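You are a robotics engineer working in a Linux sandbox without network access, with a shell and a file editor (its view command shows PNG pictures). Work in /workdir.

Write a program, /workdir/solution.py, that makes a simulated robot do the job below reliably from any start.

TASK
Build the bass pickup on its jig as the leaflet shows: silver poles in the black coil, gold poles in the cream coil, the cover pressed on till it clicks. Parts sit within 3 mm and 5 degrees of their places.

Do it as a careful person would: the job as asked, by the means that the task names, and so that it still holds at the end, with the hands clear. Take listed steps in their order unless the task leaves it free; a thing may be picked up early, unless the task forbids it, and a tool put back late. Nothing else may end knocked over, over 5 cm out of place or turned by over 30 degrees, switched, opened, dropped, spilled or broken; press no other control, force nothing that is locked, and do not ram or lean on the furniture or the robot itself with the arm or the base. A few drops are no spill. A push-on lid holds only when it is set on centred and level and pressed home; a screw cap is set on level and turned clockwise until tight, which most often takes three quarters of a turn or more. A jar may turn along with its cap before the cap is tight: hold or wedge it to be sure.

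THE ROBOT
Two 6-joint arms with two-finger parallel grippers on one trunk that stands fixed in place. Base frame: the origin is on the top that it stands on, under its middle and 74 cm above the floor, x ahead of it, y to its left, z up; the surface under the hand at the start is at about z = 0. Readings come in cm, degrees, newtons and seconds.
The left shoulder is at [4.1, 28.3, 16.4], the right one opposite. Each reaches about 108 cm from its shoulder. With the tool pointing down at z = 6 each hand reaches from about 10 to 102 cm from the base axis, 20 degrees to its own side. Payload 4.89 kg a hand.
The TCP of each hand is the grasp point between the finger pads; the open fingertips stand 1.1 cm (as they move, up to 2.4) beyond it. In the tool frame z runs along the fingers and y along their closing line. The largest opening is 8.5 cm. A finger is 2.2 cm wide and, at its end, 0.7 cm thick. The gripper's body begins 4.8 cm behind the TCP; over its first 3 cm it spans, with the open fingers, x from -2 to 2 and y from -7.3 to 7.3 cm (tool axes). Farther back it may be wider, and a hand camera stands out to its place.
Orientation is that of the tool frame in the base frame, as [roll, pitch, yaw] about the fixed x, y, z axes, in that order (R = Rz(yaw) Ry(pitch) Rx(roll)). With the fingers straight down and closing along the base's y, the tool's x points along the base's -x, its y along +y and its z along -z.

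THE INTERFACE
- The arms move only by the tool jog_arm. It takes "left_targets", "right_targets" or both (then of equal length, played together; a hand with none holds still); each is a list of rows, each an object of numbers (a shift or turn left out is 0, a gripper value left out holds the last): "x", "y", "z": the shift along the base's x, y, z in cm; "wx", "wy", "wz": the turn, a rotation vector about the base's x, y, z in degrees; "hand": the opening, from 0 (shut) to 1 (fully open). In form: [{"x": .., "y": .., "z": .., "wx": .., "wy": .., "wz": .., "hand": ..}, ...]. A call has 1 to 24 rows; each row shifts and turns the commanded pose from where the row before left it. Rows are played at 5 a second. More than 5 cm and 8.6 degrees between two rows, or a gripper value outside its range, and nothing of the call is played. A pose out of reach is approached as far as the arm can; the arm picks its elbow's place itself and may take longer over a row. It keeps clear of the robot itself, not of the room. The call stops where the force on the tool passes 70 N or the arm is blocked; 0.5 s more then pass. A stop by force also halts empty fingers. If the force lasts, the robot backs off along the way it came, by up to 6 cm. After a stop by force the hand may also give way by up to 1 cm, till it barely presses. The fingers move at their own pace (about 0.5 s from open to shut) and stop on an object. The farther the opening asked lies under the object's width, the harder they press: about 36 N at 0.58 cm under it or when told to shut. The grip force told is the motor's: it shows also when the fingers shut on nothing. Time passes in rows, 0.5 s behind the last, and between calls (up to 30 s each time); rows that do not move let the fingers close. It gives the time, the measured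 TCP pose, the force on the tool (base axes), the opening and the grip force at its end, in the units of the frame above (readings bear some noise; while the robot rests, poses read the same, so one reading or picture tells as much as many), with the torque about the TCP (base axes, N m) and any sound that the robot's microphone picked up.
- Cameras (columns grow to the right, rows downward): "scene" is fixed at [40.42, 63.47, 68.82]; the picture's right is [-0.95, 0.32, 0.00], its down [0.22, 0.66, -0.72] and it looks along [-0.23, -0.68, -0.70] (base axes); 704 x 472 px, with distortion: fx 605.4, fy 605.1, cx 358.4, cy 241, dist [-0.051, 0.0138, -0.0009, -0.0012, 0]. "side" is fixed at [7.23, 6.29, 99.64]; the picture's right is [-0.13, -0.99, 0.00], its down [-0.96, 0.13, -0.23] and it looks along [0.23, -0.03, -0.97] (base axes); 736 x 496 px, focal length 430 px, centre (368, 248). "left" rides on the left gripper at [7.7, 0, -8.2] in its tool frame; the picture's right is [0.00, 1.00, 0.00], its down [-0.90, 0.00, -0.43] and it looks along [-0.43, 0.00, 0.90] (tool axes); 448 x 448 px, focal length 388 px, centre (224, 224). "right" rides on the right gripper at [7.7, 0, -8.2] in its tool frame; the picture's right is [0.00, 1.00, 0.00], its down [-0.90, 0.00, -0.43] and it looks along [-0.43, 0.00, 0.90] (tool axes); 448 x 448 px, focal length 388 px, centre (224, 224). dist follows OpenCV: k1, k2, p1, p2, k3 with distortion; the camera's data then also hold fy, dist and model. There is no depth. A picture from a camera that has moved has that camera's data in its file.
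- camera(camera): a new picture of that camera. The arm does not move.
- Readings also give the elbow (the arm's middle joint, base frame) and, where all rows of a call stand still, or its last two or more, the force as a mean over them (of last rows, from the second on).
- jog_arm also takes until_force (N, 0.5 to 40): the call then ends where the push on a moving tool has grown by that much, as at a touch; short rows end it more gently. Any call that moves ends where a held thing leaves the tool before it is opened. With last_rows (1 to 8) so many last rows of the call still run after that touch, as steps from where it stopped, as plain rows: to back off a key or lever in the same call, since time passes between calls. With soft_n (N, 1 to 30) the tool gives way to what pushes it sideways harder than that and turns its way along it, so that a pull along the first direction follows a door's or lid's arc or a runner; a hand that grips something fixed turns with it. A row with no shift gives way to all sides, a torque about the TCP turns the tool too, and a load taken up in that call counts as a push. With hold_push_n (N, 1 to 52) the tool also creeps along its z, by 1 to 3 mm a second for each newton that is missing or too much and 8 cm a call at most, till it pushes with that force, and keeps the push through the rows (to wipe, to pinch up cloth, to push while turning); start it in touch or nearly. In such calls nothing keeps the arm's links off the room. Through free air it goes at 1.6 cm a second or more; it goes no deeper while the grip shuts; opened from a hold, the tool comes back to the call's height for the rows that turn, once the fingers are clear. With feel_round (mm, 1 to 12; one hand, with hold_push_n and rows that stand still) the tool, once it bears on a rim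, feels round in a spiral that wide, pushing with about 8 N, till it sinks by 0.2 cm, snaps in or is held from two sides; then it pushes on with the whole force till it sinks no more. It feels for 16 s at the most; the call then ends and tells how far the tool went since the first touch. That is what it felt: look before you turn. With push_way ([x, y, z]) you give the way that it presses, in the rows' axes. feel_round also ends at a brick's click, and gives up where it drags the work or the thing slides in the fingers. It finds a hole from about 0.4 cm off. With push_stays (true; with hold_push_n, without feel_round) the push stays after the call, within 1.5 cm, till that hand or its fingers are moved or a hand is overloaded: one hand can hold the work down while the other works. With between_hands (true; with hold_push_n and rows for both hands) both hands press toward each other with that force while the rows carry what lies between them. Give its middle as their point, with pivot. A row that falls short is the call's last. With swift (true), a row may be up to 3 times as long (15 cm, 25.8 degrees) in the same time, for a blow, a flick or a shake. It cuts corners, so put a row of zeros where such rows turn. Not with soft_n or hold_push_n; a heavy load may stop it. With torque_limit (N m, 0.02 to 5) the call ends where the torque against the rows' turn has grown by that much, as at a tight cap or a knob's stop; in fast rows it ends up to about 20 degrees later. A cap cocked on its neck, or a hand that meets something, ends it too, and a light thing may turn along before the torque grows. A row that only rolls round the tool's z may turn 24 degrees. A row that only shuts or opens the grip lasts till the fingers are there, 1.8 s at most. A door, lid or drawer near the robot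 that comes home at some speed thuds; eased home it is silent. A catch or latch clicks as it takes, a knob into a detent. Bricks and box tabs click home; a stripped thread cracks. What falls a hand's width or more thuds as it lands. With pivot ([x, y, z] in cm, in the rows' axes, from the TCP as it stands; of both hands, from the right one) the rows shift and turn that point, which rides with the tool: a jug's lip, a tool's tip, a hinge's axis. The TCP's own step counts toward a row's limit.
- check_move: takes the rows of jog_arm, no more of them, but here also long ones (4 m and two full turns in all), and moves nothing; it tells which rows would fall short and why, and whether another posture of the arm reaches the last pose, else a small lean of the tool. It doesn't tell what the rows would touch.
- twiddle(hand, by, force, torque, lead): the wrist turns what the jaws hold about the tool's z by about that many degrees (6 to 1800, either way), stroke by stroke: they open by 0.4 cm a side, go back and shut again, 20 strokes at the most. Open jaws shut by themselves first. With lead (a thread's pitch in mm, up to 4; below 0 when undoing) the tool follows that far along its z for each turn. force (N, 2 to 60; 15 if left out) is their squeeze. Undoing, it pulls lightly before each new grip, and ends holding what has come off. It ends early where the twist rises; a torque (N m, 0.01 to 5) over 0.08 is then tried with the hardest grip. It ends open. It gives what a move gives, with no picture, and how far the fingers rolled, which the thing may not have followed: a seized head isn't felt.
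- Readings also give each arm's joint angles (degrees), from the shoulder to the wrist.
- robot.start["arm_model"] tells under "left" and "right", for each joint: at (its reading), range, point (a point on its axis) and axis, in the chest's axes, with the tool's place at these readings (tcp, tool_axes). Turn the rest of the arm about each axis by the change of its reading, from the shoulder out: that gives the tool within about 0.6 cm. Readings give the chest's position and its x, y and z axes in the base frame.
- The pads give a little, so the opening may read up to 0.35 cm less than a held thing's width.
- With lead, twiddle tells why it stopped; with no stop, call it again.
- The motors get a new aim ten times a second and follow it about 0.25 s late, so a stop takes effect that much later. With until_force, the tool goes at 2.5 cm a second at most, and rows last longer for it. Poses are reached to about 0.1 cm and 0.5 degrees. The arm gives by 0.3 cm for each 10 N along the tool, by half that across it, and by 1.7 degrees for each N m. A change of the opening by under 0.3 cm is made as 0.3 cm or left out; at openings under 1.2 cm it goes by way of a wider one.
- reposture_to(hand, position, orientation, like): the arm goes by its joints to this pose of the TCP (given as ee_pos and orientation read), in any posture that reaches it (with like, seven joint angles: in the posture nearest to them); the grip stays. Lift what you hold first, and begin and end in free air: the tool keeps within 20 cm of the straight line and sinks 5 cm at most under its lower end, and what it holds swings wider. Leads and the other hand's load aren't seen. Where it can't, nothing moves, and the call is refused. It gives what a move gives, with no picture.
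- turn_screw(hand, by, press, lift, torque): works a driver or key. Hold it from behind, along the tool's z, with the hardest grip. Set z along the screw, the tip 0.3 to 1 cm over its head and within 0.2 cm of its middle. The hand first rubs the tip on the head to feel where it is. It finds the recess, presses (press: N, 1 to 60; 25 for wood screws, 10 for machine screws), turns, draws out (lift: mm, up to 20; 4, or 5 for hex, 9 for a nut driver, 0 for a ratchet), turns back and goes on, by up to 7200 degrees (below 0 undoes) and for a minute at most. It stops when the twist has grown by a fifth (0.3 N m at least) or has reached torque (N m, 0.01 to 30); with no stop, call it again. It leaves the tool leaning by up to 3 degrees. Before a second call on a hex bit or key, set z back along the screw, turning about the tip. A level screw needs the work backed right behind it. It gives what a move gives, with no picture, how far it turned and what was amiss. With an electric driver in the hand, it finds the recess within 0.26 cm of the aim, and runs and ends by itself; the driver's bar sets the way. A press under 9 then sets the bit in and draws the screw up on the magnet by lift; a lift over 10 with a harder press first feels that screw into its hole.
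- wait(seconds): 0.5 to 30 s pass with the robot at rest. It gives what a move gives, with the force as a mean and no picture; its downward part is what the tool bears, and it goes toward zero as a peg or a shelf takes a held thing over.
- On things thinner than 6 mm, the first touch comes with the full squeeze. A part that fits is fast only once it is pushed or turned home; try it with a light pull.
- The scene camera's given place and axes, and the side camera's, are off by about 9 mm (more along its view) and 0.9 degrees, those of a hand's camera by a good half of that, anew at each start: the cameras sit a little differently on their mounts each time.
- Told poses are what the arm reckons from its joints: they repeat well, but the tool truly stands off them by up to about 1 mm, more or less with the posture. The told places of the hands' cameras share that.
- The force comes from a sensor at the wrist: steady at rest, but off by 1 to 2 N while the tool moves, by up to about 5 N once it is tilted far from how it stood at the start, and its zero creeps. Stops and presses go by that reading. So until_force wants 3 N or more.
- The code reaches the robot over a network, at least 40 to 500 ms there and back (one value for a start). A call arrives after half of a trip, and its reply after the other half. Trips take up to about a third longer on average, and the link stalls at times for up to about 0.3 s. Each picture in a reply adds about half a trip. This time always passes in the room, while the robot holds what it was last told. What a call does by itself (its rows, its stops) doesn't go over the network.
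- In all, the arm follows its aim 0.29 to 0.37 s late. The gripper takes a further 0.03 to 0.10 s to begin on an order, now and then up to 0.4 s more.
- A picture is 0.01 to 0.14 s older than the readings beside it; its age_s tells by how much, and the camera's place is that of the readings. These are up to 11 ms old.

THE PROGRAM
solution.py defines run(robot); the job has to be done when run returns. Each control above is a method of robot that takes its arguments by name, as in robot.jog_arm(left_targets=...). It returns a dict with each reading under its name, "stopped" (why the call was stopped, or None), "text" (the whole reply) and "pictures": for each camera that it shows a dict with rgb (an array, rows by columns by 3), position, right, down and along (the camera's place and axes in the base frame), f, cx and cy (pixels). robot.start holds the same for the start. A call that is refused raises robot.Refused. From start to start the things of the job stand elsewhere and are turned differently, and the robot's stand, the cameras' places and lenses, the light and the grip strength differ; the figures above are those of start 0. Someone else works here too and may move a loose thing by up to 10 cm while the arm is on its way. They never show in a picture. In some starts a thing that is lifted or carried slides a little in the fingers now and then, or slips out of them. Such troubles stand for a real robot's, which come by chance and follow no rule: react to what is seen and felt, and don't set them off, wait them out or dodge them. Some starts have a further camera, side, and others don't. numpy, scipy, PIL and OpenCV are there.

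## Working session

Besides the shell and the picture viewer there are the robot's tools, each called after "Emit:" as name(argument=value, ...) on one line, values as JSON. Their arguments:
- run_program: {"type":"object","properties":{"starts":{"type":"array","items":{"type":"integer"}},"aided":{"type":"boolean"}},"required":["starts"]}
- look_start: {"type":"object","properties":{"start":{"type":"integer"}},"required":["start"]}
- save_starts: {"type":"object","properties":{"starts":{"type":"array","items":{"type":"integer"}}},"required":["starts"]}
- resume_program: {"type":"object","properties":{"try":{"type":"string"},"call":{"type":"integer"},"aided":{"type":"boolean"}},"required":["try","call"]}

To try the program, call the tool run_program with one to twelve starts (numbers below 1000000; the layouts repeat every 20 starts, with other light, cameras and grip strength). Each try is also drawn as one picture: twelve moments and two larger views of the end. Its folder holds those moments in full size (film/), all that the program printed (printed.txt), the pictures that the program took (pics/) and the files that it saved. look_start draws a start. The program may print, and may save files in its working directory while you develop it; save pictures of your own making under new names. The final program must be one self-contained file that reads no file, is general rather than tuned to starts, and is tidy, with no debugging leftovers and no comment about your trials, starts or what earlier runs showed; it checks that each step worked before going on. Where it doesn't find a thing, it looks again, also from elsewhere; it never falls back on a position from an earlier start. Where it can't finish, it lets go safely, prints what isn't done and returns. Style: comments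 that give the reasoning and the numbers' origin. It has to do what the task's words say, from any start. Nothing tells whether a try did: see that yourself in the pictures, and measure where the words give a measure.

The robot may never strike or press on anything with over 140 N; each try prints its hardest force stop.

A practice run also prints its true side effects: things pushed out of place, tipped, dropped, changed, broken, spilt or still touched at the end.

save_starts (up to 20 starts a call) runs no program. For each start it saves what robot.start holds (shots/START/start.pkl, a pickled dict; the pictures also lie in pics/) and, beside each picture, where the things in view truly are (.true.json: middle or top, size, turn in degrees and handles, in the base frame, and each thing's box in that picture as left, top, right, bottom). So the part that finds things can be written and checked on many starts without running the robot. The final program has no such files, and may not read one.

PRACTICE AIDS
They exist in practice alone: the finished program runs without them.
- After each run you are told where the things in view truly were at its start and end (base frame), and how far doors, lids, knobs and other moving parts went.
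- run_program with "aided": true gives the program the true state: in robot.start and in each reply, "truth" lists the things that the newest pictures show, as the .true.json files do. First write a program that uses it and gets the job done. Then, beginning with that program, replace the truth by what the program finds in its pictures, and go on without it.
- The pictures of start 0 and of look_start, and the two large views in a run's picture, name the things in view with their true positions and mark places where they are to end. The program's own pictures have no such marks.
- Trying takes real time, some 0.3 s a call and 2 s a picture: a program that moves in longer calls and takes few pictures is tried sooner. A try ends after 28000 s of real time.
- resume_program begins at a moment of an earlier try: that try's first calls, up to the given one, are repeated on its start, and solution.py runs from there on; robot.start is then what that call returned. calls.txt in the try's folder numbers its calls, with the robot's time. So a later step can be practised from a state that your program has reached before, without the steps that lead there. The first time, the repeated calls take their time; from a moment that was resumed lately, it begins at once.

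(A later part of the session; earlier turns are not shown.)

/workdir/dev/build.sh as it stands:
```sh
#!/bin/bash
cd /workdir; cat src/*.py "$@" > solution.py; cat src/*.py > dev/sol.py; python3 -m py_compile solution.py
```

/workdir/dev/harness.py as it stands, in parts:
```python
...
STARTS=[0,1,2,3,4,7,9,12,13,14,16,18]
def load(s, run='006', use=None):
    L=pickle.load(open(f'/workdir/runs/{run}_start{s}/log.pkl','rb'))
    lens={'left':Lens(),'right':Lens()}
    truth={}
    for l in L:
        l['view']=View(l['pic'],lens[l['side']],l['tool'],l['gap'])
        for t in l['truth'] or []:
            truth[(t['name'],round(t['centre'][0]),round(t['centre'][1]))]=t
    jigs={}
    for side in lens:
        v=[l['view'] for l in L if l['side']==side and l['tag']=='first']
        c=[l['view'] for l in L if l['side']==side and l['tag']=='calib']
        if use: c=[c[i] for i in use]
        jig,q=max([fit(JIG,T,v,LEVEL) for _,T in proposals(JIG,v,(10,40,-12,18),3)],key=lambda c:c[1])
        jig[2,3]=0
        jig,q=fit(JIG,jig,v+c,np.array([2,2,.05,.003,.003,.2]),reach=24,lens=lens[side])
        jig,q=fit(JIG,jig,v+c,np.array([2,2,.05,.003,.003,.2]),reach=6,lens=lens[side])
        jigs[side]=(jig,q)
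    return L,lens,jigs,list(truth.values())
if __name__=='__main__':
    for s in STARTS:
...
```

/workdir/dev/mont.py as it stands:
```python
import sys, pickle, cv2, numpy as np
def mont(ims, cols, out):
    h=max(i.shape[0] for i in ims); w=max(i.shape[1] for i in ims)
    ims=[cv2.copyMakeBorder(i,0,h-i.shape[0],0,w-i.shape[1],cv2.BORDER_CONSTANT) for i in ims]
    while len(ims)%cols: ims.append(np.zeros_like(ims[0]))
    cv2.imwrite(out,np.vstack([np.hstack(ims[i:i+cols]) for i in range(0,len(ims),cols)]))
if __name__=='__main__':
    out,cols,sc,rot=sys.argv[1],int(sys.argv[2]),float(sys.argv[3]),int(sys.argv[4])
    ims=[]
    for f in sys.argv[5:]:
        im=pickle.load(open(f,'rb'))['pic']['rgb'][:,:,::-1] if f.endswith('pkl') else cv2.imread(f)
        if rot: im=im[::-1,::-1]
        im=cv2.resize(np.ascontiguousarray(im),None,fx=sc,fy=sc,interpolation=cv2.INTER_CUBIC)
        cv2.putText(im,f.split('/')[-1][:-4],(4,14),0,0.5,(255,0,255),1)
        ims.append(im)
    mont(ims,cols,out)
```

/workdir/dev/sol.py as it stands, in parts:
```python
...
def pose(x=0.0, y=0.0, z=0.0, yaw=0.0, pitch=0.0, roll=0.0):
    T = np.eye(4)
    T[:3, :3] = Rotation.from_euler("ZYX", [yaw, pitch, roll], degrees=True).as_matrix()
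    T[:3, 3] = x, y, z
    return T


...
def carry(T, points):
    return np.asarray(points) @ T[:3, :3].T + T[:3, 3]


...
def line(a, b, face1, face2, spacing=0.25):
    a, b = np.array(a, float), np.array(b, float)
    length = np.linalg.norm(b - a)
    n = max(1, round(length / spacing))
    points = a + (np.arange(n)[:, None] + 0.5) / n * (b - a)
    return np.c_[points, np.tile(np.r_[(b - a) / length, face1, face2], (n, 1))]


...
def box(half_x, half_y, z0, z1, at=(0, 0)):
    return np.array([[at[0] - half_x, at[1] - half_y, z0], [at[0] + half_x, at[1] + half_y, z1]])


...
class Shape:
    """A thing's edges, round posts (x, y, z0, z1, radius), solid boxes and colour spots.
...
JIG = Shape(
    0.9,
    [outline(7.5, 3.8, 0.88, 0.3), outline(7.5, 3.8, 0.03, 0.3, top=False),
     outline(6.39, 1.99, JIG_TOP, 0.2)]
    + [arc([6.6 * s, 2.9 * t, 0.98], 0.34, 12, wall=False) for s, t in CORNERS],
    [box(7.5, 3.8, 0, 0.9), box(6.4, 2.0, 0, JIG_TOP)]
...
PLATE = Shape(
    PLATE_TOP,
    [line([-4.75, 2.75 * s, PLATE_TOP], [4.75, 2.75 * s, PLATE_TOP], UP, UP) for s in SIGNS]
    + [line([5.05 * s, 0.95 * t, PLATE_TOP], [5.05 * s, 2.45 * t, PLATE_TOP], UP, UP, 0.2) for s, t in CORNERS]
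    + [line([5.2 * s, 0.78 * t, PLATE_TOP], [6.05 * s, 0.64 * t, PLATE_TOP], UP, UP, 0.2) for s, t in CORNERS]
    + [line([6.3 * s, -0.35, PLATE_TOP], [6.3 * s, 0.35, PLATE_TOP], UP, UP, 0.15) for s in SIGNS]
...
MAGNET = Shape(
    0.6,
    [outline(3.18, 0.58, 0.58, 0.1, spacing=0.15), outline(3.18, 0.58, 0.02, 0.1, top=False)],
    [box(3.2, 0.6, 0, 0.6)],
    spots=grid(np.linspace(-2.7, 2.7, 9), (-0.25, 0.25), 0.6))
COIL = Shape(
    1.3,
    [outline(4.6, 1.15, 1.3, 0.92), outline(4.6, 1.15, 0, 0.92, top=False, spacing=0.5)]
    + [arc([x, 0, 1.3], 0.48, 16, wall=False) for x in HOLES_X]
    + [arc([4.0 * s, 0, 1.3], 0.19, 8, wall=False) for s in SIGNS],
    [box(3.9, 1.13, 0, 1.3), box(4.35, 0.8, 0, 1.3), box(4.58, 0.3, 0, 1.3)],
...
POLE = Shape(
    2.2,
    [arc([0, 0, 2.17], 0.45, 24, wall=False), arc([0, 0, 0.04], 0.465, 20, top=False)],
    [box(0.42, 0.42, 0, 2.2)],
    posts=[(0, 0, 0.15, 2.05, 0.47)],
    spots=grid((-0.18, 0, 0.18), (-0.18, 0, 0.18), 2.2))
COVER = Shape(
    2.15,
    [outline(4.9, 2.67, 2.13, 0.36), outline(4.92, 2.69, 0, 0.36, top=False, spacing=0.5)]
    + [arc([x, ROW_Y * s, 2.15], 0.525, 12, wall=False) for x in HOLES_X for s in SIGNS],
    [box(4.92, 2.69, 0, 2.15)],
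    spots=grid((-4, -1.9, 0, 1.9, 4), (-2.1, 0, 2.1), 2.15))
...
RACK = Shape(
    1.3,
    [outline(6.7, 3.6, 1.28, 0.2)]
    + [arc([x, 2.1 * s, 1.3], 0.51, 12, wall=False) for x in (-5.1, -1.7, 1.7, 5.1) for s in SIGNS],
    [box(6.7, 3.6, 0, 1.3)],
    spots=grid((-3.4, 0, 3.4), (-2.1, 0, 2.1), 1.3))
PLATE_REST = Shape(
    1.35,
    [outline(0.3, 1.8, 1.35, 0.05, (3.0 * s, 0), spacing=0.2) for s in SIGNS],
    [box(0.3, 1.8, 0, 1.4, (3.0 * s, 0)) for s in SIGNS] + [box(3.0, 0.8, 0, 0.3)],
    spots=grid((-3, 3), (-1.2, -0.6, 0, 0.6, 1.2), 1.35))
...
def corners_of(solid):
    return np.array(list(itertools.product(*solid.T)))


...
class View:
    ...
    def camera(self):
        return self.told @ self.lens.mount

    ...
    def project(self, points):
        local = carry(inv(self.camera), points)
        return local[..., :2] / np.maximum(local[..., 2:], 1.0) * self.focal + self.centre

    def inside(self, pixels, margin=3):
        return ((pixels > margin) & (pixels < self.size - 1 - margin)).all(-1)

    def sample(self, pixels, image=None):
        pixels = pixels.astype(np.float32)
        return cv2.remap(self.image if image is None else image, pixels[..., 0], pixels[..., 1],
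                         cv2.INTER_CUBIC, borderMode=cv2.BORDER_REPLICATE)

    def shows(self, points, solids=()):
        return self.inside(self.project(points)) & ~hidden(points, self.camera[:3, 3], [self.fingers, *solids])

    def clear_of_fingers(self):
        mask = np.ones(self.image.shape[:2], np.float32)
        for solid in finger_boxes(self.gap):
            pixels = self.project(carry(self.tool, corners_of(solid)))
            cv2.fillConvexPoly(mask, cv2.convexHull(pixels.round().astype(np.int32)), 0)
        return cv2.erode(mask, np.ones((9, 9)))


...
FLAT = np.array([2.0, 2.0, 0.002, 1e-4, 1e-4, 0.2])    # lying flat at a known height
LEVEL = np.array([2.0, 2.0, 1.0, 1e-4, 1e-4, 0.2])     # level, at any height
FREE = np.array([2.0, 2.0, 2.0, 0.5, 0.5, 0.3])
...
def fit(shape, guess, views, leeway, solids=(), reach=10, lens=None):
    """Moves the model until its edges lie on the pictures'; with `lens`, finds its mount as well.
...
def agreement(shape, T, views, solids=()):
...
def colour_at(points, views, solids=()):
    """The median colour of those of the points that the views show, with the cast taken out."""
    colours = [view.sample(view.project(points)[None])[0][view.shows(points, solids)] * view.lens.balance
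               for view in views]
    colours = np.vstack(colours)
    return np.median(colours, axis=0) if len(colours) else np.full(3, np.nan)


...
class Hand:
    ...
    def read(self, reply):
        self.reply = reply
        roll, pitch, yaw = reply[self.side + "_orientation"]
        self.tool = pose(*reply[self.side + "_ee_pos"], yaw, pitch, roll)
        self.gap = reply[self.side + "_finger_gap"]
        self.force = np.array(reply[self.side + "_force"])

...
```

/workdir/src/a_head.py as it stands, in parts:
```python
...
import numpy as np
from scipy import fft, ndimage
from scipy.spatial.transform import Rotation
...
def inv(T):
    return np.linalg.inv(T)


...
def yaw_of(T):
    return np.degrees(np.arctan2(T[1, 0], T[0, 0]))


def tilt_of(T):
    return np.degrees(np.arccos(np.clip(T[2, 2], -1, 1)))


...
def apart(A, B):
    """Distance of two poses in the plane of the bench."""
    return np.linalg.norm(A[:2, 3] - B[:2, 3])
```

View /workdir/view/a.png

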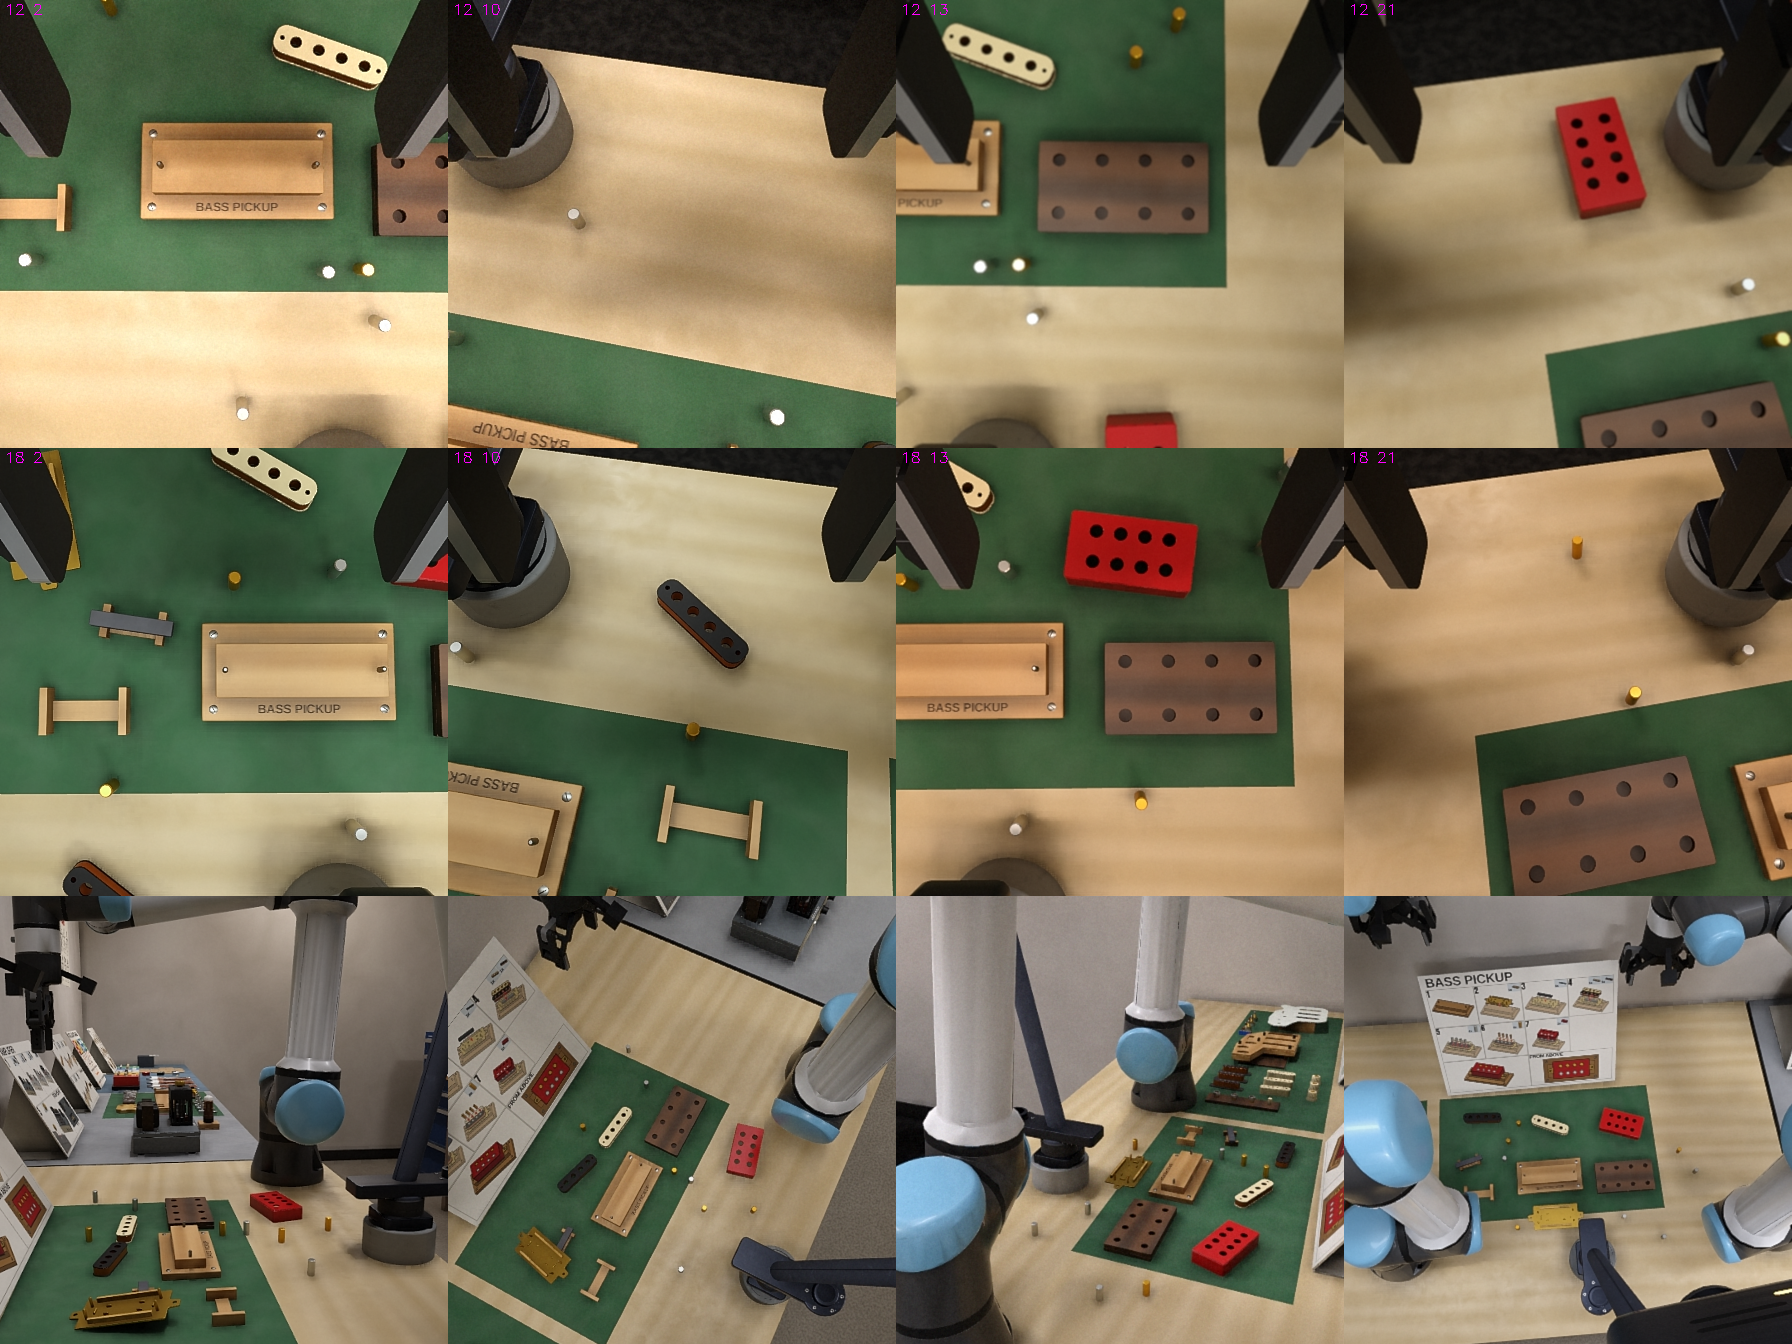

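```bash
cd /workdir/dev; cat > t3.py <<'E'
from harness import *
MAST=[box(4.6,4.6,0,4.5),box(7.5,2.9,9,11.3,(-0.9,0)),box(7.6,7.6,0,10,(0,30.5)),box(7.6,7.6,0,10,(0,-30.5))]
HAND=[box(2,7.3,-7.8,-4.8),box(3.8,4.3,-15,-7.8),box(2.3,2.3,-11.5,-7.2,(8.2,0))]
def proj(p,pts):
    R=np.c_[p['right'],p['down'],p['along']]; l=(pts-np.array(p['position']))@R
    K=np.array([[p['f'],0,p['cx']],[0,p.get('fy',p['f']),p['cy']],[0,0,1.]])
    return cv2.projectPoints(l,np.zeros(3),np.zeros(3),K,np.array(p.get('dist',[0]*5),float))[0][:,0]
def draw(im,p,T,boxes,sc,off):
    for b in boxes:
        c=carry(T,corners_of(b)); px=(proj(p,c)-off)*sc
        for i in range(8):
            for j in range(i):
                if bin(i^j).count('1')==1: cv2.line(im,tuple(px[i].astype(int).tolist()),tuple(px[j].astype(int).tolist()),(255,0,255),1)
ims=[]
def crop(p,T,boxes,centre,half=75):
    c=proj(p,np.array([centre],float))[0]; off=c-half; sc=448/(2*half)
    M=np.array([[sc,0,-off[0]*sc],[0,sc,-off[1]*sc]])
    im=cv2.warpAffine(np.ascontiguousarray(p['rgb'][:,:,::-1]),M,(448,448),flags=cv2.INTER_CUBIC)
    im=(255*(im/255.)**0.6).astype(np.uint8)
    draw(im,p,T,boxes,sc,off); ims.append(im)
for s,c in [(3,'scene'),(7,'scene'),(3,'side'),(7,'side'),(17,'side'),(13,'side'),(0,'scene'),(5,'scene')]:
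    d=pickle.load(open(f'../shots/{s}/start.pkl','rb'))
    crop(d['pictures'][c],np.eye(4),MAST[:2],[0,0,8],90)
for s,c,side in [(3,'scene','left'),(3,'scene','right'),(13,'side','left'),(11,'side','right')]:
    d=pickle.load(open(f'../shots/{s}/start.pkl','rb'))
    r,p_,y=d[side+'_orientation']; T=pose(*d[side+'_ee_pos'],y,p_,r)
    crop(d['pictures'][c],T,HAND,carry(T,[0,0,-8]),130)
mont(ims,4,'../view/a.png')
E
python3 t3.py
```

```text
(no output)
```

View /workdir/view/a.png

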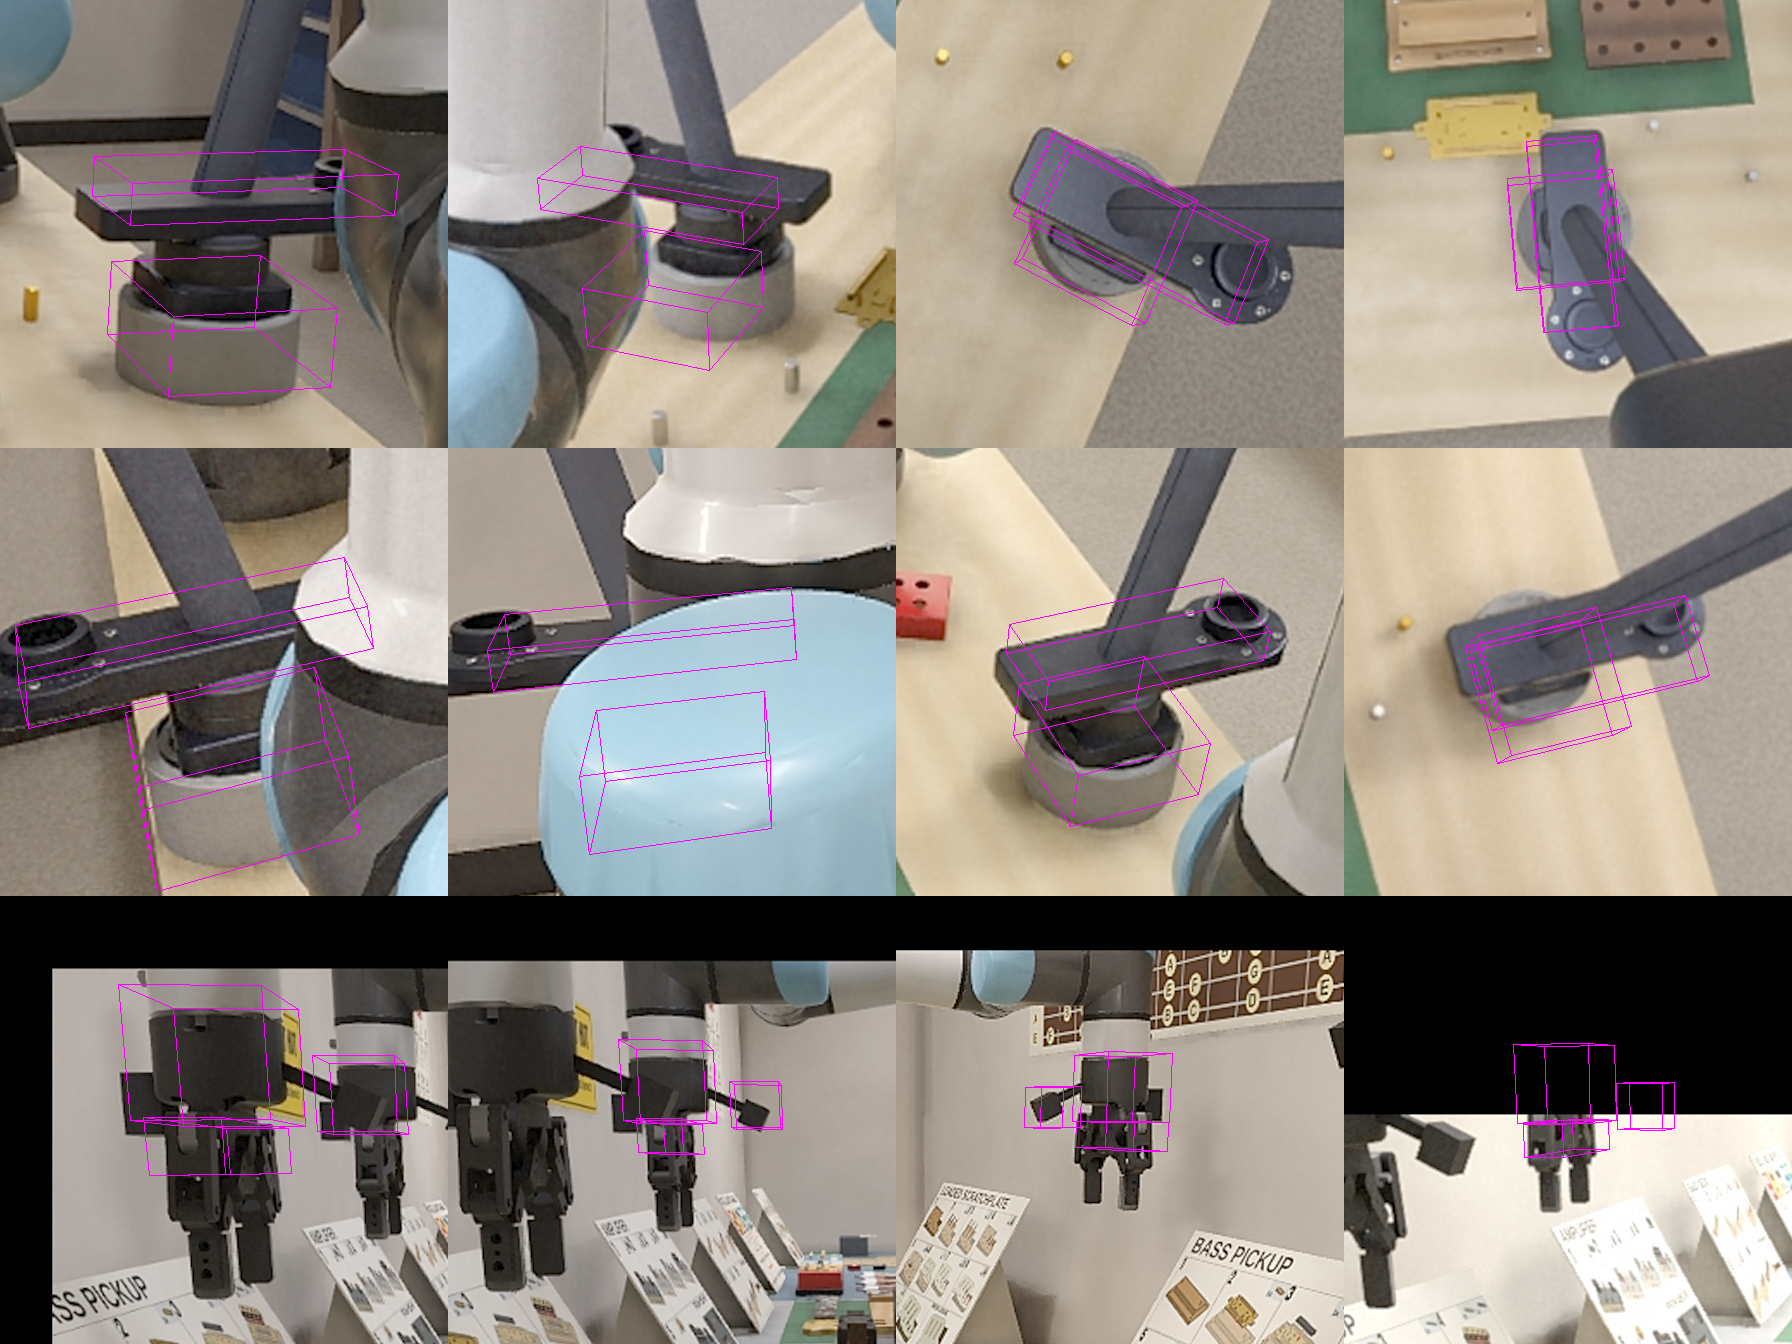

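```bash
cd /workdir; python3 - <<'E'
import pickle
for s in (0,7):
    d=pickle.load(open(f'shots/{s}/start.pkl','rb'))
    for side in ('left','right'):
        m=d['arm_model'][side]
        print(side, d[side+'_ee_pos'], d[side+'_joint angles'])
        if s==0: print(m)
print(d.keys())
E
```

```text
left [51.54, 22.15, 33.28] [7.9, -1.9, 0.0, 93.9, 92.1, 90.0, 7.8]
{'at': [7.86, -1.86, 0.0, 93.92, 92.1, 89.96, 7.8], 'range': [[-170.0, 170.0], [-95.0, 112.0], [0.0, 0.0], [2.0, 164.0], [-66.0, 273.0], [-170.0, 170.0], [-175.0, 175.0]], 'point': [[6.0, 42.0, 0.0], [4.11, 28.33, 0.0], [4.11, 28.33, 0.0], [4.54, 41.5, 42.48], [43.34, 36.14, 41.07], [41.61, 23.56, 41.07], [51.52, 22.18, 31.08]], 'axis': [[0.0, 0.0, -1.0], [0.1367, 0.9906, 0.0], [0.0, 0.0, 0.0], [0.1367, 0.9906, 0.0], [-0.1367, -0.9906, 0.0], [0.9906, -0.1367, 0.0008], [-0.0006, 0.0008, 1.0]], 'slides': [False, False, False, False, False, False, False], 'tcp': [51.53, 22.17, 16.88], 'tool_axes': [[-1.0, 0.001, -0.0006], [0.001, 1.0, -0.0008], [0.0006, -0.0008, -1.0]]}
right [54.49, -13.45, 34.39] [16.7, 7.4, 0.0, 82.6, 89.9, 90.0, 16.7]
{'at': [16.71, 7.35, 0.0, 82.57, 89.92, 90.0, 16.7], 'range': [[-170.0, 170.0], [-95.0, 112.0], [0.0, 0.0], [2.0, 164.0], [-66.0, 273.0], [-170.0, 170.0], [-175.0, 175.0]], 'point': [[6.0, -42.0, 0.0], [2.03, -28.78, 0.0], [2.03, -28.78, 0.0], [11.01, -39.77, 42.15], [48.55, -28.49, 42.21], [44.9, -16.33, 42.21], [54.48, -13.46, 32.2]], 'axis': [[0.0, 0.0, 1.0], [-0.2875, 0.9578, 0.0], [0.0, 0.0, 0.0], [-0.2875, 0.9578, 0.0], [0.2875, -0.9578, 0.0], [-0.9578, -0.2875, 0.0001], [-0.0002, 0.0, -1.0]], 'slides': [False, False, False, False, False, False, False], 'tcp': [54.48, -13.45, 18.0], 'tool_axes': [[-1.0, -0.0001, 0.0002], [-0.0001, 1.0, 0.0], [-0.0002, 0.0, -1.0]]}
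left [58.79, 32.42, 35.3] [-4.2, 3.7, 0.0, 85.3, 89.0, 89.9, -4.2]
right [53.67, -16.48, 26.06] [13.8, 5.5, 0.0, 96.9, 102.4, 90.0, 13.9]
dict_keys(['stopped', 'text', 't', 'left_ee_pos', 'left_orientation', 'left_force', 'left_ft_torque', 'left_finger_gap', 'left_grip_force', 'left_joint angles', 'left_elbow', 'right_ee_pos', 'right_orientation', 'right_force', 'right_ft_torque', 'right_finger_gap', 'right_grip_force', 'right_joint angles', 'right_elbow', 'chest position', 'chest axes', 'pictures', 'arm_model'])
```

```bash
cd /workdir; cat > src/d_search.py <<'E'
# ---------------------------------------------------------------- searching the bench

CELL = 0.1  # cm per pixel of a map; about what a survey picture resolves


def around(T, reach):
    """The area (x from, x to, y from, y to) within this reach of a pose."""
    return T[0, 3] - reach, T[0, 3] + reach, T[1, 3] - reach, T[1, 3] + reach


def bench_map(views, height, area):
    """The views, redrawn as seen from straight above on the plane at this height.

    Returns each cell's place, edge (a complex number: clearness, and twice the direction) and
    colour. Where views overlap, the steepest and nearest counts most.
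    """
    x0, x1, y0, y1 = area
    xs, ys = np.meshgrid(np.arange(x0, x1, CELL), np.arange(y0, y1, CELL), indexing="ij")
    cells = np.dstack([xs, ys, np.full(xs.shape, height)])
    edges, colours, total = np.zeros(xs.shape, complex), np.zeros(cells.shape), np.full(xs.shape, 1e-9)
    for view in views:
        pixels = view.project(cells)
        sight = view.camera[:3, 3] - cells
        distance = np.linalg.norm(sight, axis=2)
        weight = view.inside(pixels) * (view.sample(pixels, view.clear_of_fingers()) > 0.9)
        weight = weight * (sight[..., 2] / distance) ** 6 * (30 / distance) ** 2
        image = view.sample(pixels)
        slope = cv2.Sobel(image, cv2.CV_32F, 0, 1) / 8 + 1j * cv2.Sobel(image, cv2.CV_32F, 1, 0) / 8
        doubled = (slope ** 2).sum(2)
        edges += weight * doubled / (abs(doubled) + (1.5 * view.faint) ** 2)
        colours += weight[..., None] * image * view.lens.balance
        total += weight
    return cells, edges / total, np.maximum(colours / total[..., None], 0.01)


def proposals(shape, views, area, height=0.0):
    """Places for the shape in the area, best first: its top's rims are matched at every turn."""
    cells, edges, _ = bench_map(views, height + shape.top, area)
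    rim = shape.edges[(abs(shape.edges[:, 2] - shape.top) < 0.1) & (shape.edges[:, 8] > 0.9)]
    length = np.linalg.norm(rim[:, :2], axis=1).max()
    size = [fft.next_fast_len(n + int((length + 1) / CELL)) for n in edges.shape]
    blur = 0.6 + length / 8  # covers the 2 degrees by which the nearest turn can be off
    spectrum = fft.fft2(ndimage.gaussian_filter(edges, blur).astype(np.complex64), size)
    best, best_yaw = np.full(edges.shape, -np.inf), np.zeros(edges.shape)
    for yaw in [0] if shape is POLE else range(0, 180, 4):
        along = carry(pose(yaw=yaw), rim[:, 3:6])
        at = np.round(carry(pose(yaw=yaw), rim[:, :3])[:, :2] / CELL).astype(int)
        kernel = np.zeros(size, np.complex64)
        np.add.at(kernel, tuple(at.T), -(along[:, 0] + 1j * along[:, 1]) ** 2 * blur / len(rim))
        score = fft.ifft2(spectrum * fft.fft2(kernel).conj()).real[:edges.shape[0], :edges.shape[1]]
        best_yaw[score > best] = yaw
        best = np.maximum(best, score)
    # True places score 0.35 and more, plain bench under 0.1.
    peaks = np.argwhere((best == ndimage.maximum_filter(best, int(1.0 / CELL))) & (best > 0.15))
    return [pose(*cells[at][:2], height, best_yaw[at]) for at in sorted(map(tuple, peaks), key=lambda at: -best[at])]


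def largest_patch(mask, least_area):
    labels, count = ndimage.label(ndimage.binary_opening(mask, iterations=2))
    areas = np.bincount(labels.ravel(), minlength=2)[1:] * CELL ** 2
    return labels == areas.argmax() + 1 if areas.max() > least_area else None


def brassiness(colour):
    """Above 0.3 for brass and gold; wood, cream and the bench stay under 0.2."""
    red, green, blue = np.moveaxis(np.log(colour), -1, 0)
    return green - blue - 1.5 * abs(red - green)


def saturation(colour):
    return 1 - colour.min(-1) / colour.max(-1)


class Thing:
    def __init__(self, name, shape, T):
        self.name, self.shape, self.pose = name, shape, T

    @property
    def solid(self):
        return self.pose, self.shape.boxes

    def covers(self, T, margin):
        """Whether the pose lies on this thing, as seen from above."""
        point = carry(inv(self.pose), T[:3, 3])[:2]
        return any(((low[:2] - margin < point) & (point < high[:2] + margin)).all() for low, high in self.shape.boxes)


def find_leaflet(views, area):
    """The leaflet's board, by the foot of its white paper. Its drawings look like the parts."""
    cells, _, colours = bench_map(views, 0.0, area)
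    paper = largest_patch((saturation(colours) < 0.17) & (colours[..., 1] > 0.6) & (cells[..., 0] > 25), 40)
    if paper is None:
        return None
    columns = np.flatnonzero(paper.any(0))[::3]
    foot = cells[paper.argmax(0)[columns], columns]
    slope, offset = stats.siegelslopes(foot[:, 0], foot[:, 1])
    middle, half = (foot[0, 1] + foot[-1, 1]) / 2, (foot[-1, 1] - foot[0, 1]) / 2 + 1
    # The board is 27 cm high and leans back by 0.7 cm for each cm up: a flight of steps.
    steps = [box(12 - 0.35 * z, half, z, z + 3, (11.5 + 0.35 * z, 0)) for z in range(0, 27, 3)]
    return Thing("leaflet", Shape(0, [np.zeros((0, 12))], steps),
                 pose(offset + slope * middle, middle, 0, -np.degrees(np.arctan(slope))))


def find_plate(views, area, known):
    """The plate often leans on another part, so it is found by its colour and fitted from several tilts."""
    cells, _, colours = bench_map(views, 1.0, area)
    brass = brassiness(colours) > 0.3
    for thing in known:
        if thing.name == "leaflet":
            brass &= carry(inv(thing.pose), cells)[..., 0] < -0.5
    patch = largest_patch(brass, 15)  # of its 58 square cm
    if patch is None:
        return None
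    points = cells[ndimage.binary_fill_holes(patch)][:, :2]
    middle = points.mean(0)
    long_way = np.linalg.svd(points - middle, full_matrices=False)[2][0]
    yaw = np.degrees(np.arctan2(long_way[1], long_way[0]))
    views = [view for view in views if view.shows(np.array([[*middle, 1.0]])).all()]
    lies = [(0, 0, 0), (1, 0, 0), (2, 0, 0), (1, 12, 0), (1, -12, 0), (1, 0, 15), (1, 0, -15)]
    fits = [fit(PLATE, pose(*middle, z, yaw, pitch, roll), views, FREE) for z, pitch, roll in lies if views]
    T, quality = max(fits, key=lambda result: result[1], default=(None, 0))
    return Thing("plate", PLATE, T) if quality > 0.6 else None


def name_by_colour(shape, T, views):
    """What a thing of this shape is, or None where its colour shows it to be something else.

    Colours count in units of the jig's green.
    """
    colour = colour_at(carry(T, shape.spots), views)
    red, green, blue = colour
    if shape is COVER:
        return "cover" if red > 1.7 * max(green, blue) else None
    if shape is COIL:
        return "black coil" if colour.max() < 0.7 else "cream coil" if colour.min() > 0.7 else None
    if shape is MAGNET:
        return "magnet" if saturation(colour) < 0.25 and 0.25 < green < 1.1 else None
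    if shape is POLE:
        # Seen from straight above, a top glares white; so the yellowest view decides.
        tops = np.array([colour_at(carry(T, shape.spots), [view]) for view in views])
        tops = tops[tops[:, 0] > 0.5]
        if not len(tops):
            return None
        return "gold pole" if np.log(tops[:, 0] / tops[:, 2]).max() > 0.5 else "silver pole"
    return "rack" if shape is RACK else "plate rest"


# For each shape: the height it lies at, how many there are, and the agreement that true ones reach.
SOUGHT = [(COVER, 0, 1, 0.7), (RACK, 0, 1, 0.75), (COIL, 0, 2, 0.68), (MAGNET, 1.0, 1, 0.7),
          (PLATE_REST, 0, 1, 0.75), (POLE, 0, 14, 0.6)]


def find_things(views, area, known):
    """The loose things in the area, apart from those that are known already."""
    found = []
    if not any(thing.name == "plate" for thing in known):
        found += filter(None, [find_plate(views, area, known)])
    for shape, height, most, enough in SOUGHT:
        count, tries = sum(thing.shape is shape for thing in known), 0
        for guess in proposals(shape, views, area, height) if count < most else []:
            if any(thing.covers(guess, 0.3) for thing in known + found):
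                continue
            solids = [thing.solid for thing in known + found if apart(thing.pose, guess) < 12]
            T, quality = fit(shape, guess, views, FLAT if shape is POLE else LEVEL, solids, reach=4)
            name = quality > enough and -0.5 < T[2, 3] < height + 0.5 and name_by_colour(shape, T, views)
            if DEBUG: DEBUG.append((shape, T, quality, name))
            if name:
                found.append(Thing(name, shape, T))
                count += 1
            tries += 1
            if count == most or tries > most + 12:
                break
    return found
DEBUG = []


E
sed -i 's/^from scipy import fft, ndimage/from scipy import fft, ndimage, stats/' src/a_head.py
bash dev/build.sh; cd dev; python3 - <<'E'
import re
s=open('harness.py').read()
s=s.replace("for _,T in proposals(JIG,v,(10,40,-12,18),3)]","for T in proposals(JIG,v,(10,40,-12,18))[:3]]")
s=s.replace("        jigs[side]=(jig,q)\n","        jigs[side]=(jig,q)\n        lens[side].balance=np.array([1.27,1,.69])/colour_at(carry(jig,JIG.spots),c)\n")
open('harness.py','w').write(s)
E
cat > t1.py <<'E'
from harness import *
AREA=(-8,56,-40,40)
starts=[int(a) for a in sys.argv[1:]] or STARTS
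for s in starts:
    L,lens,jigs,truth=load(s)
    views=[l['view'] for l in L if l['tag'] in('survey','first')]
    t=time.time()
    known=[Thing('jig',JIG,jigs['left'][0])]
    lf=find_leaflet(views,AREA)
    if lf: known.append(lf)
    sol.DEBUG[:]=[None]
    F=find_things(views,AREA,known)
    print('---',s,'%.1fs'%(time.time()-t),'leaflet',lf and (lf.pose[:2,3],round(yaw_of(lf.pose)),lf.shape.boxes[0][1,1].round(1)))
    used=set(); out=[]
    for f in F:
        q=[d[2] for d in sol.DEBUG[1:] if d[1] is f.pose] or [agreement(f.shape,f.pose,views)]
        mid=carry(f.pose,[0,0,{'plate':.73}.get(f.name,f.shape.top/2)])
        i=min(range(len(truth)),key=lambda i:np.linalg.norm(np.array(truth[i]['centre'])-mid))
        near=truth[i]; d=np.linalg.norm(np.array(near['centre'])-mid); 
        ok=d<.6 and f.name.split()[0] in near['name']
        if ok: used.add(i)
        out.append(('%s %.2f'%(f.name[:6],q[0])+(' d%.2f'%d if d>.2 else '')+(' tilt %.0f/%d'%(tilt_of(f.pose),near['tilt']) if f.name=='plate' else '')) if ok else 'FALSE(%s %.2f at %s near %s %.1f)'%(f.name,q[0],mid.round(1),near['name'],d))
    print(' | '.join(out))
    print('   MISSED',[(t['name'],t['centre']) for i,t in enumerate(truth) if i not in used and any(k in t['name'] for k in('pole','coil','bass','bar m','plate'))])
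    print('   best rejected',{n:max([round(d[2],2) for d in sol.DEBUG[1:] if d[0] is sh and not d[3]],default=0) for n,sh in dict(cover=COVER,coil=COIL,mag=MAGNET,pole=POLE,rest=PLATE_REST).items()})
E
python3 t1.py 2>&1 | sed 's/np.float64//g'
```

```text
--- 0 11.9s leaflet (array([46.75,  2.1 ]), -3, (22.3))
plate 0.96 tilt 11/12 | cover 0.92 d0.22 | rack 0.96 | cream  0.84 d0.20 | black  0.89 d0.21 | plate  0.97 | silver 0.78 | gold p 0.91 | silver 0.68 | gold p 0.85 | gold p 0.87 | silver 0.78 | silver 0.75 d0.23 | gold p 0.89 | FALSE(silver pole 0.73 at [20.5 39.1  1.1] near knurled nut 3.1) | FALSE(silver pole 0.64 at [-1.6  4.9  1.1] near black coil 14.4)
   MISSED [('bar magnet', [36.1, 21.3, 1.3])]
   best rejected {'cover': 0, 'coil': 0, 'mag': (0.73), 'pole': (0.68), 'rest': 0}
--- 1 11.7s leaflet (array([51.7,  0.5]), 0, (22.3))
plate 0.97 tilt 0/0 | cover 0.81 | rack 1.00 | cream  0.96 | black  0.93 | magnet 0.91 | plate  0.90 | gold p 0.83 | FALSE(gold pole 0.84 at [31.3 36.5  1.1] near knurled nut 0.7) | FALSE(silver pole 0.93 at [39.3 36.6  1.1] near switch tip 0.5) | gold p 0.96 | FALSE(gold pole 0.87 at [27.3 36.5  1.1] near knurled nut 0.7) | silver 0.73 | gold p 0.85 | silver 0.75 | silver 0.79 | silver 0.70 | gold p 0.84 | FALSE(silver pole 0.66 at [-3.   5.   1.1] near bass cover 20.3) | FALSE(silver pole 0.61 at [-5.6 -2.5  1.1] near bass cover 19.4)
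   MISSED []
   best rejected {'cover': 0, 'coil': 0, 'mag': (0.79), 'pole': (0.75), 'rest': 0}
--- 2 11.5s leaflet (array([48.68,  4.65]), 0, (22.8))
plate 0.86 tilt 0/0 | cover 0.85 | rack 0.91 | cream  0.93 | black  0.95 | magnet 0.88 | plate  0.98 | gold p 0.86 | silver 0.71 | gold p 0.79 | silver 0.79 | silver 0.75 | gold p 0.75 | silver 0.69 | gold p 0.78 | FALSE(silver pole 0.61 at [20.5 39.2  1.1] near knurled nut 2.9)
   MISSED []
   best rejected {'cover': 0, 'coil': 0, 'mag': (0.66), 'pole': (0.57), 'rest': 0}
--- 3 10.9s leaflet (array([51.7, -4.2]), 0, (22.3))
plate 0.91 tilt 12/12 | cover 0.98 | rack 0.99 | cream  0.95 | black  0.90 | plate  1.00 | FALSE(silver pole 0.76 at [39.3 36.5  1.1] near switch tip 0.5) | gold p 0.76 | gold p 0.95 | silver 0.81 | FALSE(silver pole 0.80 at [27.2 36.5  1.1] near knurled nut 0.7) | silver 0.80 | gold p 0.99 | silver 0.80 | gold p 0.86 | silver 0.96 | FALSE(silver pole 0.77 at [-3.8 -4.2  1.1] near gold pole piece 12.4)
   MISSED [('bar magnet', [35.9, 11.8, 1.3])]
   best rejected {'cover': 0, 'coil': 0, 'mag': (0.7), 'pole': (0.73), 'rest': 0}
--- 4 11.6s leaflet (array([51.29, -1.15]), 3, (22.8))
plate 0.85 tilt 2/2 | cover 0.96 | rack 0.99 | black  0.93 | cream  0.90 | magnet 0.89 | silver 0.84 | gold p 0.92 | FALSE(silver pole 0.87 at [39.3 36.6  1.1] near switch tip 0.5) | FALSE(gold pole 0.82 at [27.3 36.4  1.1] near knurled nut 0.7) | FALSE(silver pole 0.89 at [ 16.1 -33.2   1.1] near gold pole piece 0.1) | silver 0.82 | gold p 0.88 | silver 0.85 | gold p 0.88 | silver 0.86 | FALSE(gold pole 0.67 at [ 16.3 -32.4   1.1] near gold pole piece 0.9) | FALSE(silver pole 0.61 at [ 35.  -30.8   1.1] near silver pole piece 0.9) | FALSE(silver pole 0.72 at [-6.2  1.5  1.1] near silver pole piece 20.7)
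   MISSED [('gold pole piece', [16.0, -33.3, 1.1]), ('plate rest', [17.7, 14.1, 0.7])]
   best rejected {'cover': 0, 'coil': 0, 'mag': 0, 'pole': (0.73), 'rest': (0.73)}
--- 7 10.7s leaflet (array([42.92, 12.25]), 1, (23.7))
plate 0.94 tilt 1/0 | cover 0.81 | rack 0.92 | cream  0.86 | black  0.97 | magnet 0.92 | plate  1.00 | silver 0.79 | gold p 0.81 | silver 0.82 | gold p 0.92 | gold p 0.89 | gold p 0.94 | silver 0.81 | silver 0.79 | FALSE(silver pole 0.64 at [ 15.3 -36.3   1.1] near silver pole piece 10.5)
   MISSED []
   best rejected {'cover': 0, 'coil': 0, 'mag': 0, 'pole': (0.68), 'rest': 0}
--- 9 11.4s leaflet (array([53.39, -1.2 ]), 2, (22.3))
plate 0.94 tilt 16/17 | cover 0.92 | rack 1.00 | cream  0.98 | black  0.91 | plate  0.92 | FALSE(silver pole 0.80 at [39.3 36.5  1.1] near switch tip 0.5) | silver 0.81 | gold p 0.78 | gold p 0.82 | silver 0.71 | FALSE(gold pole 0.64 at [35.2 36.5  1.1] near knurled nut 0.7) | FALSE(gold pole 0.79 at [31.2 36.5  1.1] near knurled nut 0.7) | gold p 0.95 | silver 0.88 | silver 0.81 | gold p 0.84 | FALSE(gold pole 0.61 at [ 16.  -27.1   1.1] near gold pole piece 0.9)
   MISSED [('bar magnet', [31.9, 13.9, 1.3])]
   best rejected {'cover': 0, 'coil': 0, 'mag': (0.84), 'pole': (0.6), 'rest': 0}
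--- 12 10.7s leaflet (array([45.26, 15.25]), -8, (23.7))
plate 0.99 tilt 14/14 | cover 0.91 d0.24 | rack 0.90 | cream  0.80 | black  0.95 | plate  1.00 | silver 0.67 | gold p 0.68 | gold p 0.81 | silver 0.73 | gold p 0.80 | gold p 0.76 | silver 0.77 | silver 0.72 | FALSE(silver pole 0.61 at [-1.7  4.4  1.1] near silver pole piece 9.0)
   MISSED [('bar magnet', [31.7, 27.0, 1.3])]
   best rejected {'cover': 0, 'coil': 0, 'mag': (0.85), 'pole': (0.6), 'rest': 0}
--- 13 10.6s leaflet (array([52.07, -5.15]), -3, (22.2))
plate 0.87 tilt 2/0 | cover 0.90 | rack 0.93 | black  0.97 | magnet 0.97 | plate  0.99 | gold p 0.80 | gold p 0.68 | silver 0.81 | silver 0.90 | silver 0.66 | silver 0.75 | gold p 0.79 | FALSE(silver pole 0.70 at [19.8  1.3  1.1] near gold pole piece 0.1) | FALSE(silver pole 0.67 at [40.  29.3  1.1] near black coil 1.6)
   MISSED [('cream coil', [40.9, 5.2, 0.7]), ('gold pole piece', [19.9, 1.3, 1.1])]
   best rejected {'cover': 0, 'coil': (0.46), 'mag': (0.72), 'pole': (0.66), 'rest': 0}
--- 14 10.6s leaflet (array([51.69, -4.65]), 0, (22.5))
plate 0.79 tilt 11/16 | cover 0.90 | rack 0.99 | cream  0.89 | black  0.96 | plate  1.00 | gold p 0.80 | gold p 0.86 | silver 0.65 | gold p 0.82 | FALSE(silver pole 0.96 at [39.3 36.6  1.1] near switch tip 0.5) | gold p 0.90 | FALSE(gold pole 0.73 at [27.3 36.5  1.1] near knurled nut 0.7) | FALSE(gold pole 0.72 at [35.3 36.5  1.1] near knurled nut 0.7) | FALSE(gold pole 0.83 at [31.2 36.5  1.1] near knurled nut 0.7) | silver 0.83 | silver 0.81 | silver 0.86 | FALSE(silver pole 0.70 at [-6.   1.9  1.1] near silver pole piece 19.2)
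   MISSED [('bar magnet', [34.8, 14.5, 1.3])]
   best rejected {'cover': 0, 'coil': 0, 'mag': (0.68), 'pole': (0.57), 'rest': 0}
--- 16 10.5s leaflet (array([ 25.1 , -29.05]), 0, (12.0))
rack 0.97 | cream  0.95 | black  0.99 | magnet 1.00 | plate  1.00 | gold p 0.88 | gold p 0.87 | FALSE(silver pole 0.66 at [52.7 -7.2  1.1] near gold pole piece 10.5) | silver 0.74 | FALSE(silver pole 0.62 at [ 52.7 -10.8   1.1] near gold pole piece 10.6) | FALSE(silver pole 0.62 at [52.6 -5.5  1.1] near gold pole piece 10.8) | FALSE(silver pole 0.75 at [52.7 -9.   1.1] near gold pole piece 10.4) | gold p 0.70 | silver 0.72 | silver 0.74 | gold p 0.80 | silver 0.76 | FALSE(gold pole 0.71 at [ 53.6 -14.    1.1] near gold pole piece 12.4)
   MISSED [('base plate', [37.3, 4.9, 1.8]), ('bass cover', [39.7, -17.1, 1.1])]
   best rejected {'cover': (0.74), 'coil': 0, 'mag': (0.83), 'pole': (0.58), 'rest': 0}
--- 18 10.8s leaflet (array([42.57,  0.7 ]), 3, (23.8))
plate 0.97 tilt 0/0 | cream  0.86 | black  0.93 | magnet 0.89 | plate  0.89 | gold p 0.71 | silver 0.75 | silver 0.60 | silver 0.68 | silver 0.65 | gold p 0.65 | gold p 0.96 d0.31 | gold p 0.75
   MISSED [('bass cover', [29.0, -9.9, 1.1]), ('pole rack', [18.3, -14.5, 0.7])]
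   best rejected {'cover': (0.59), 'coil': 0, 'mag': (0.73), 'pole': (0.59), 'rest': 0}
```

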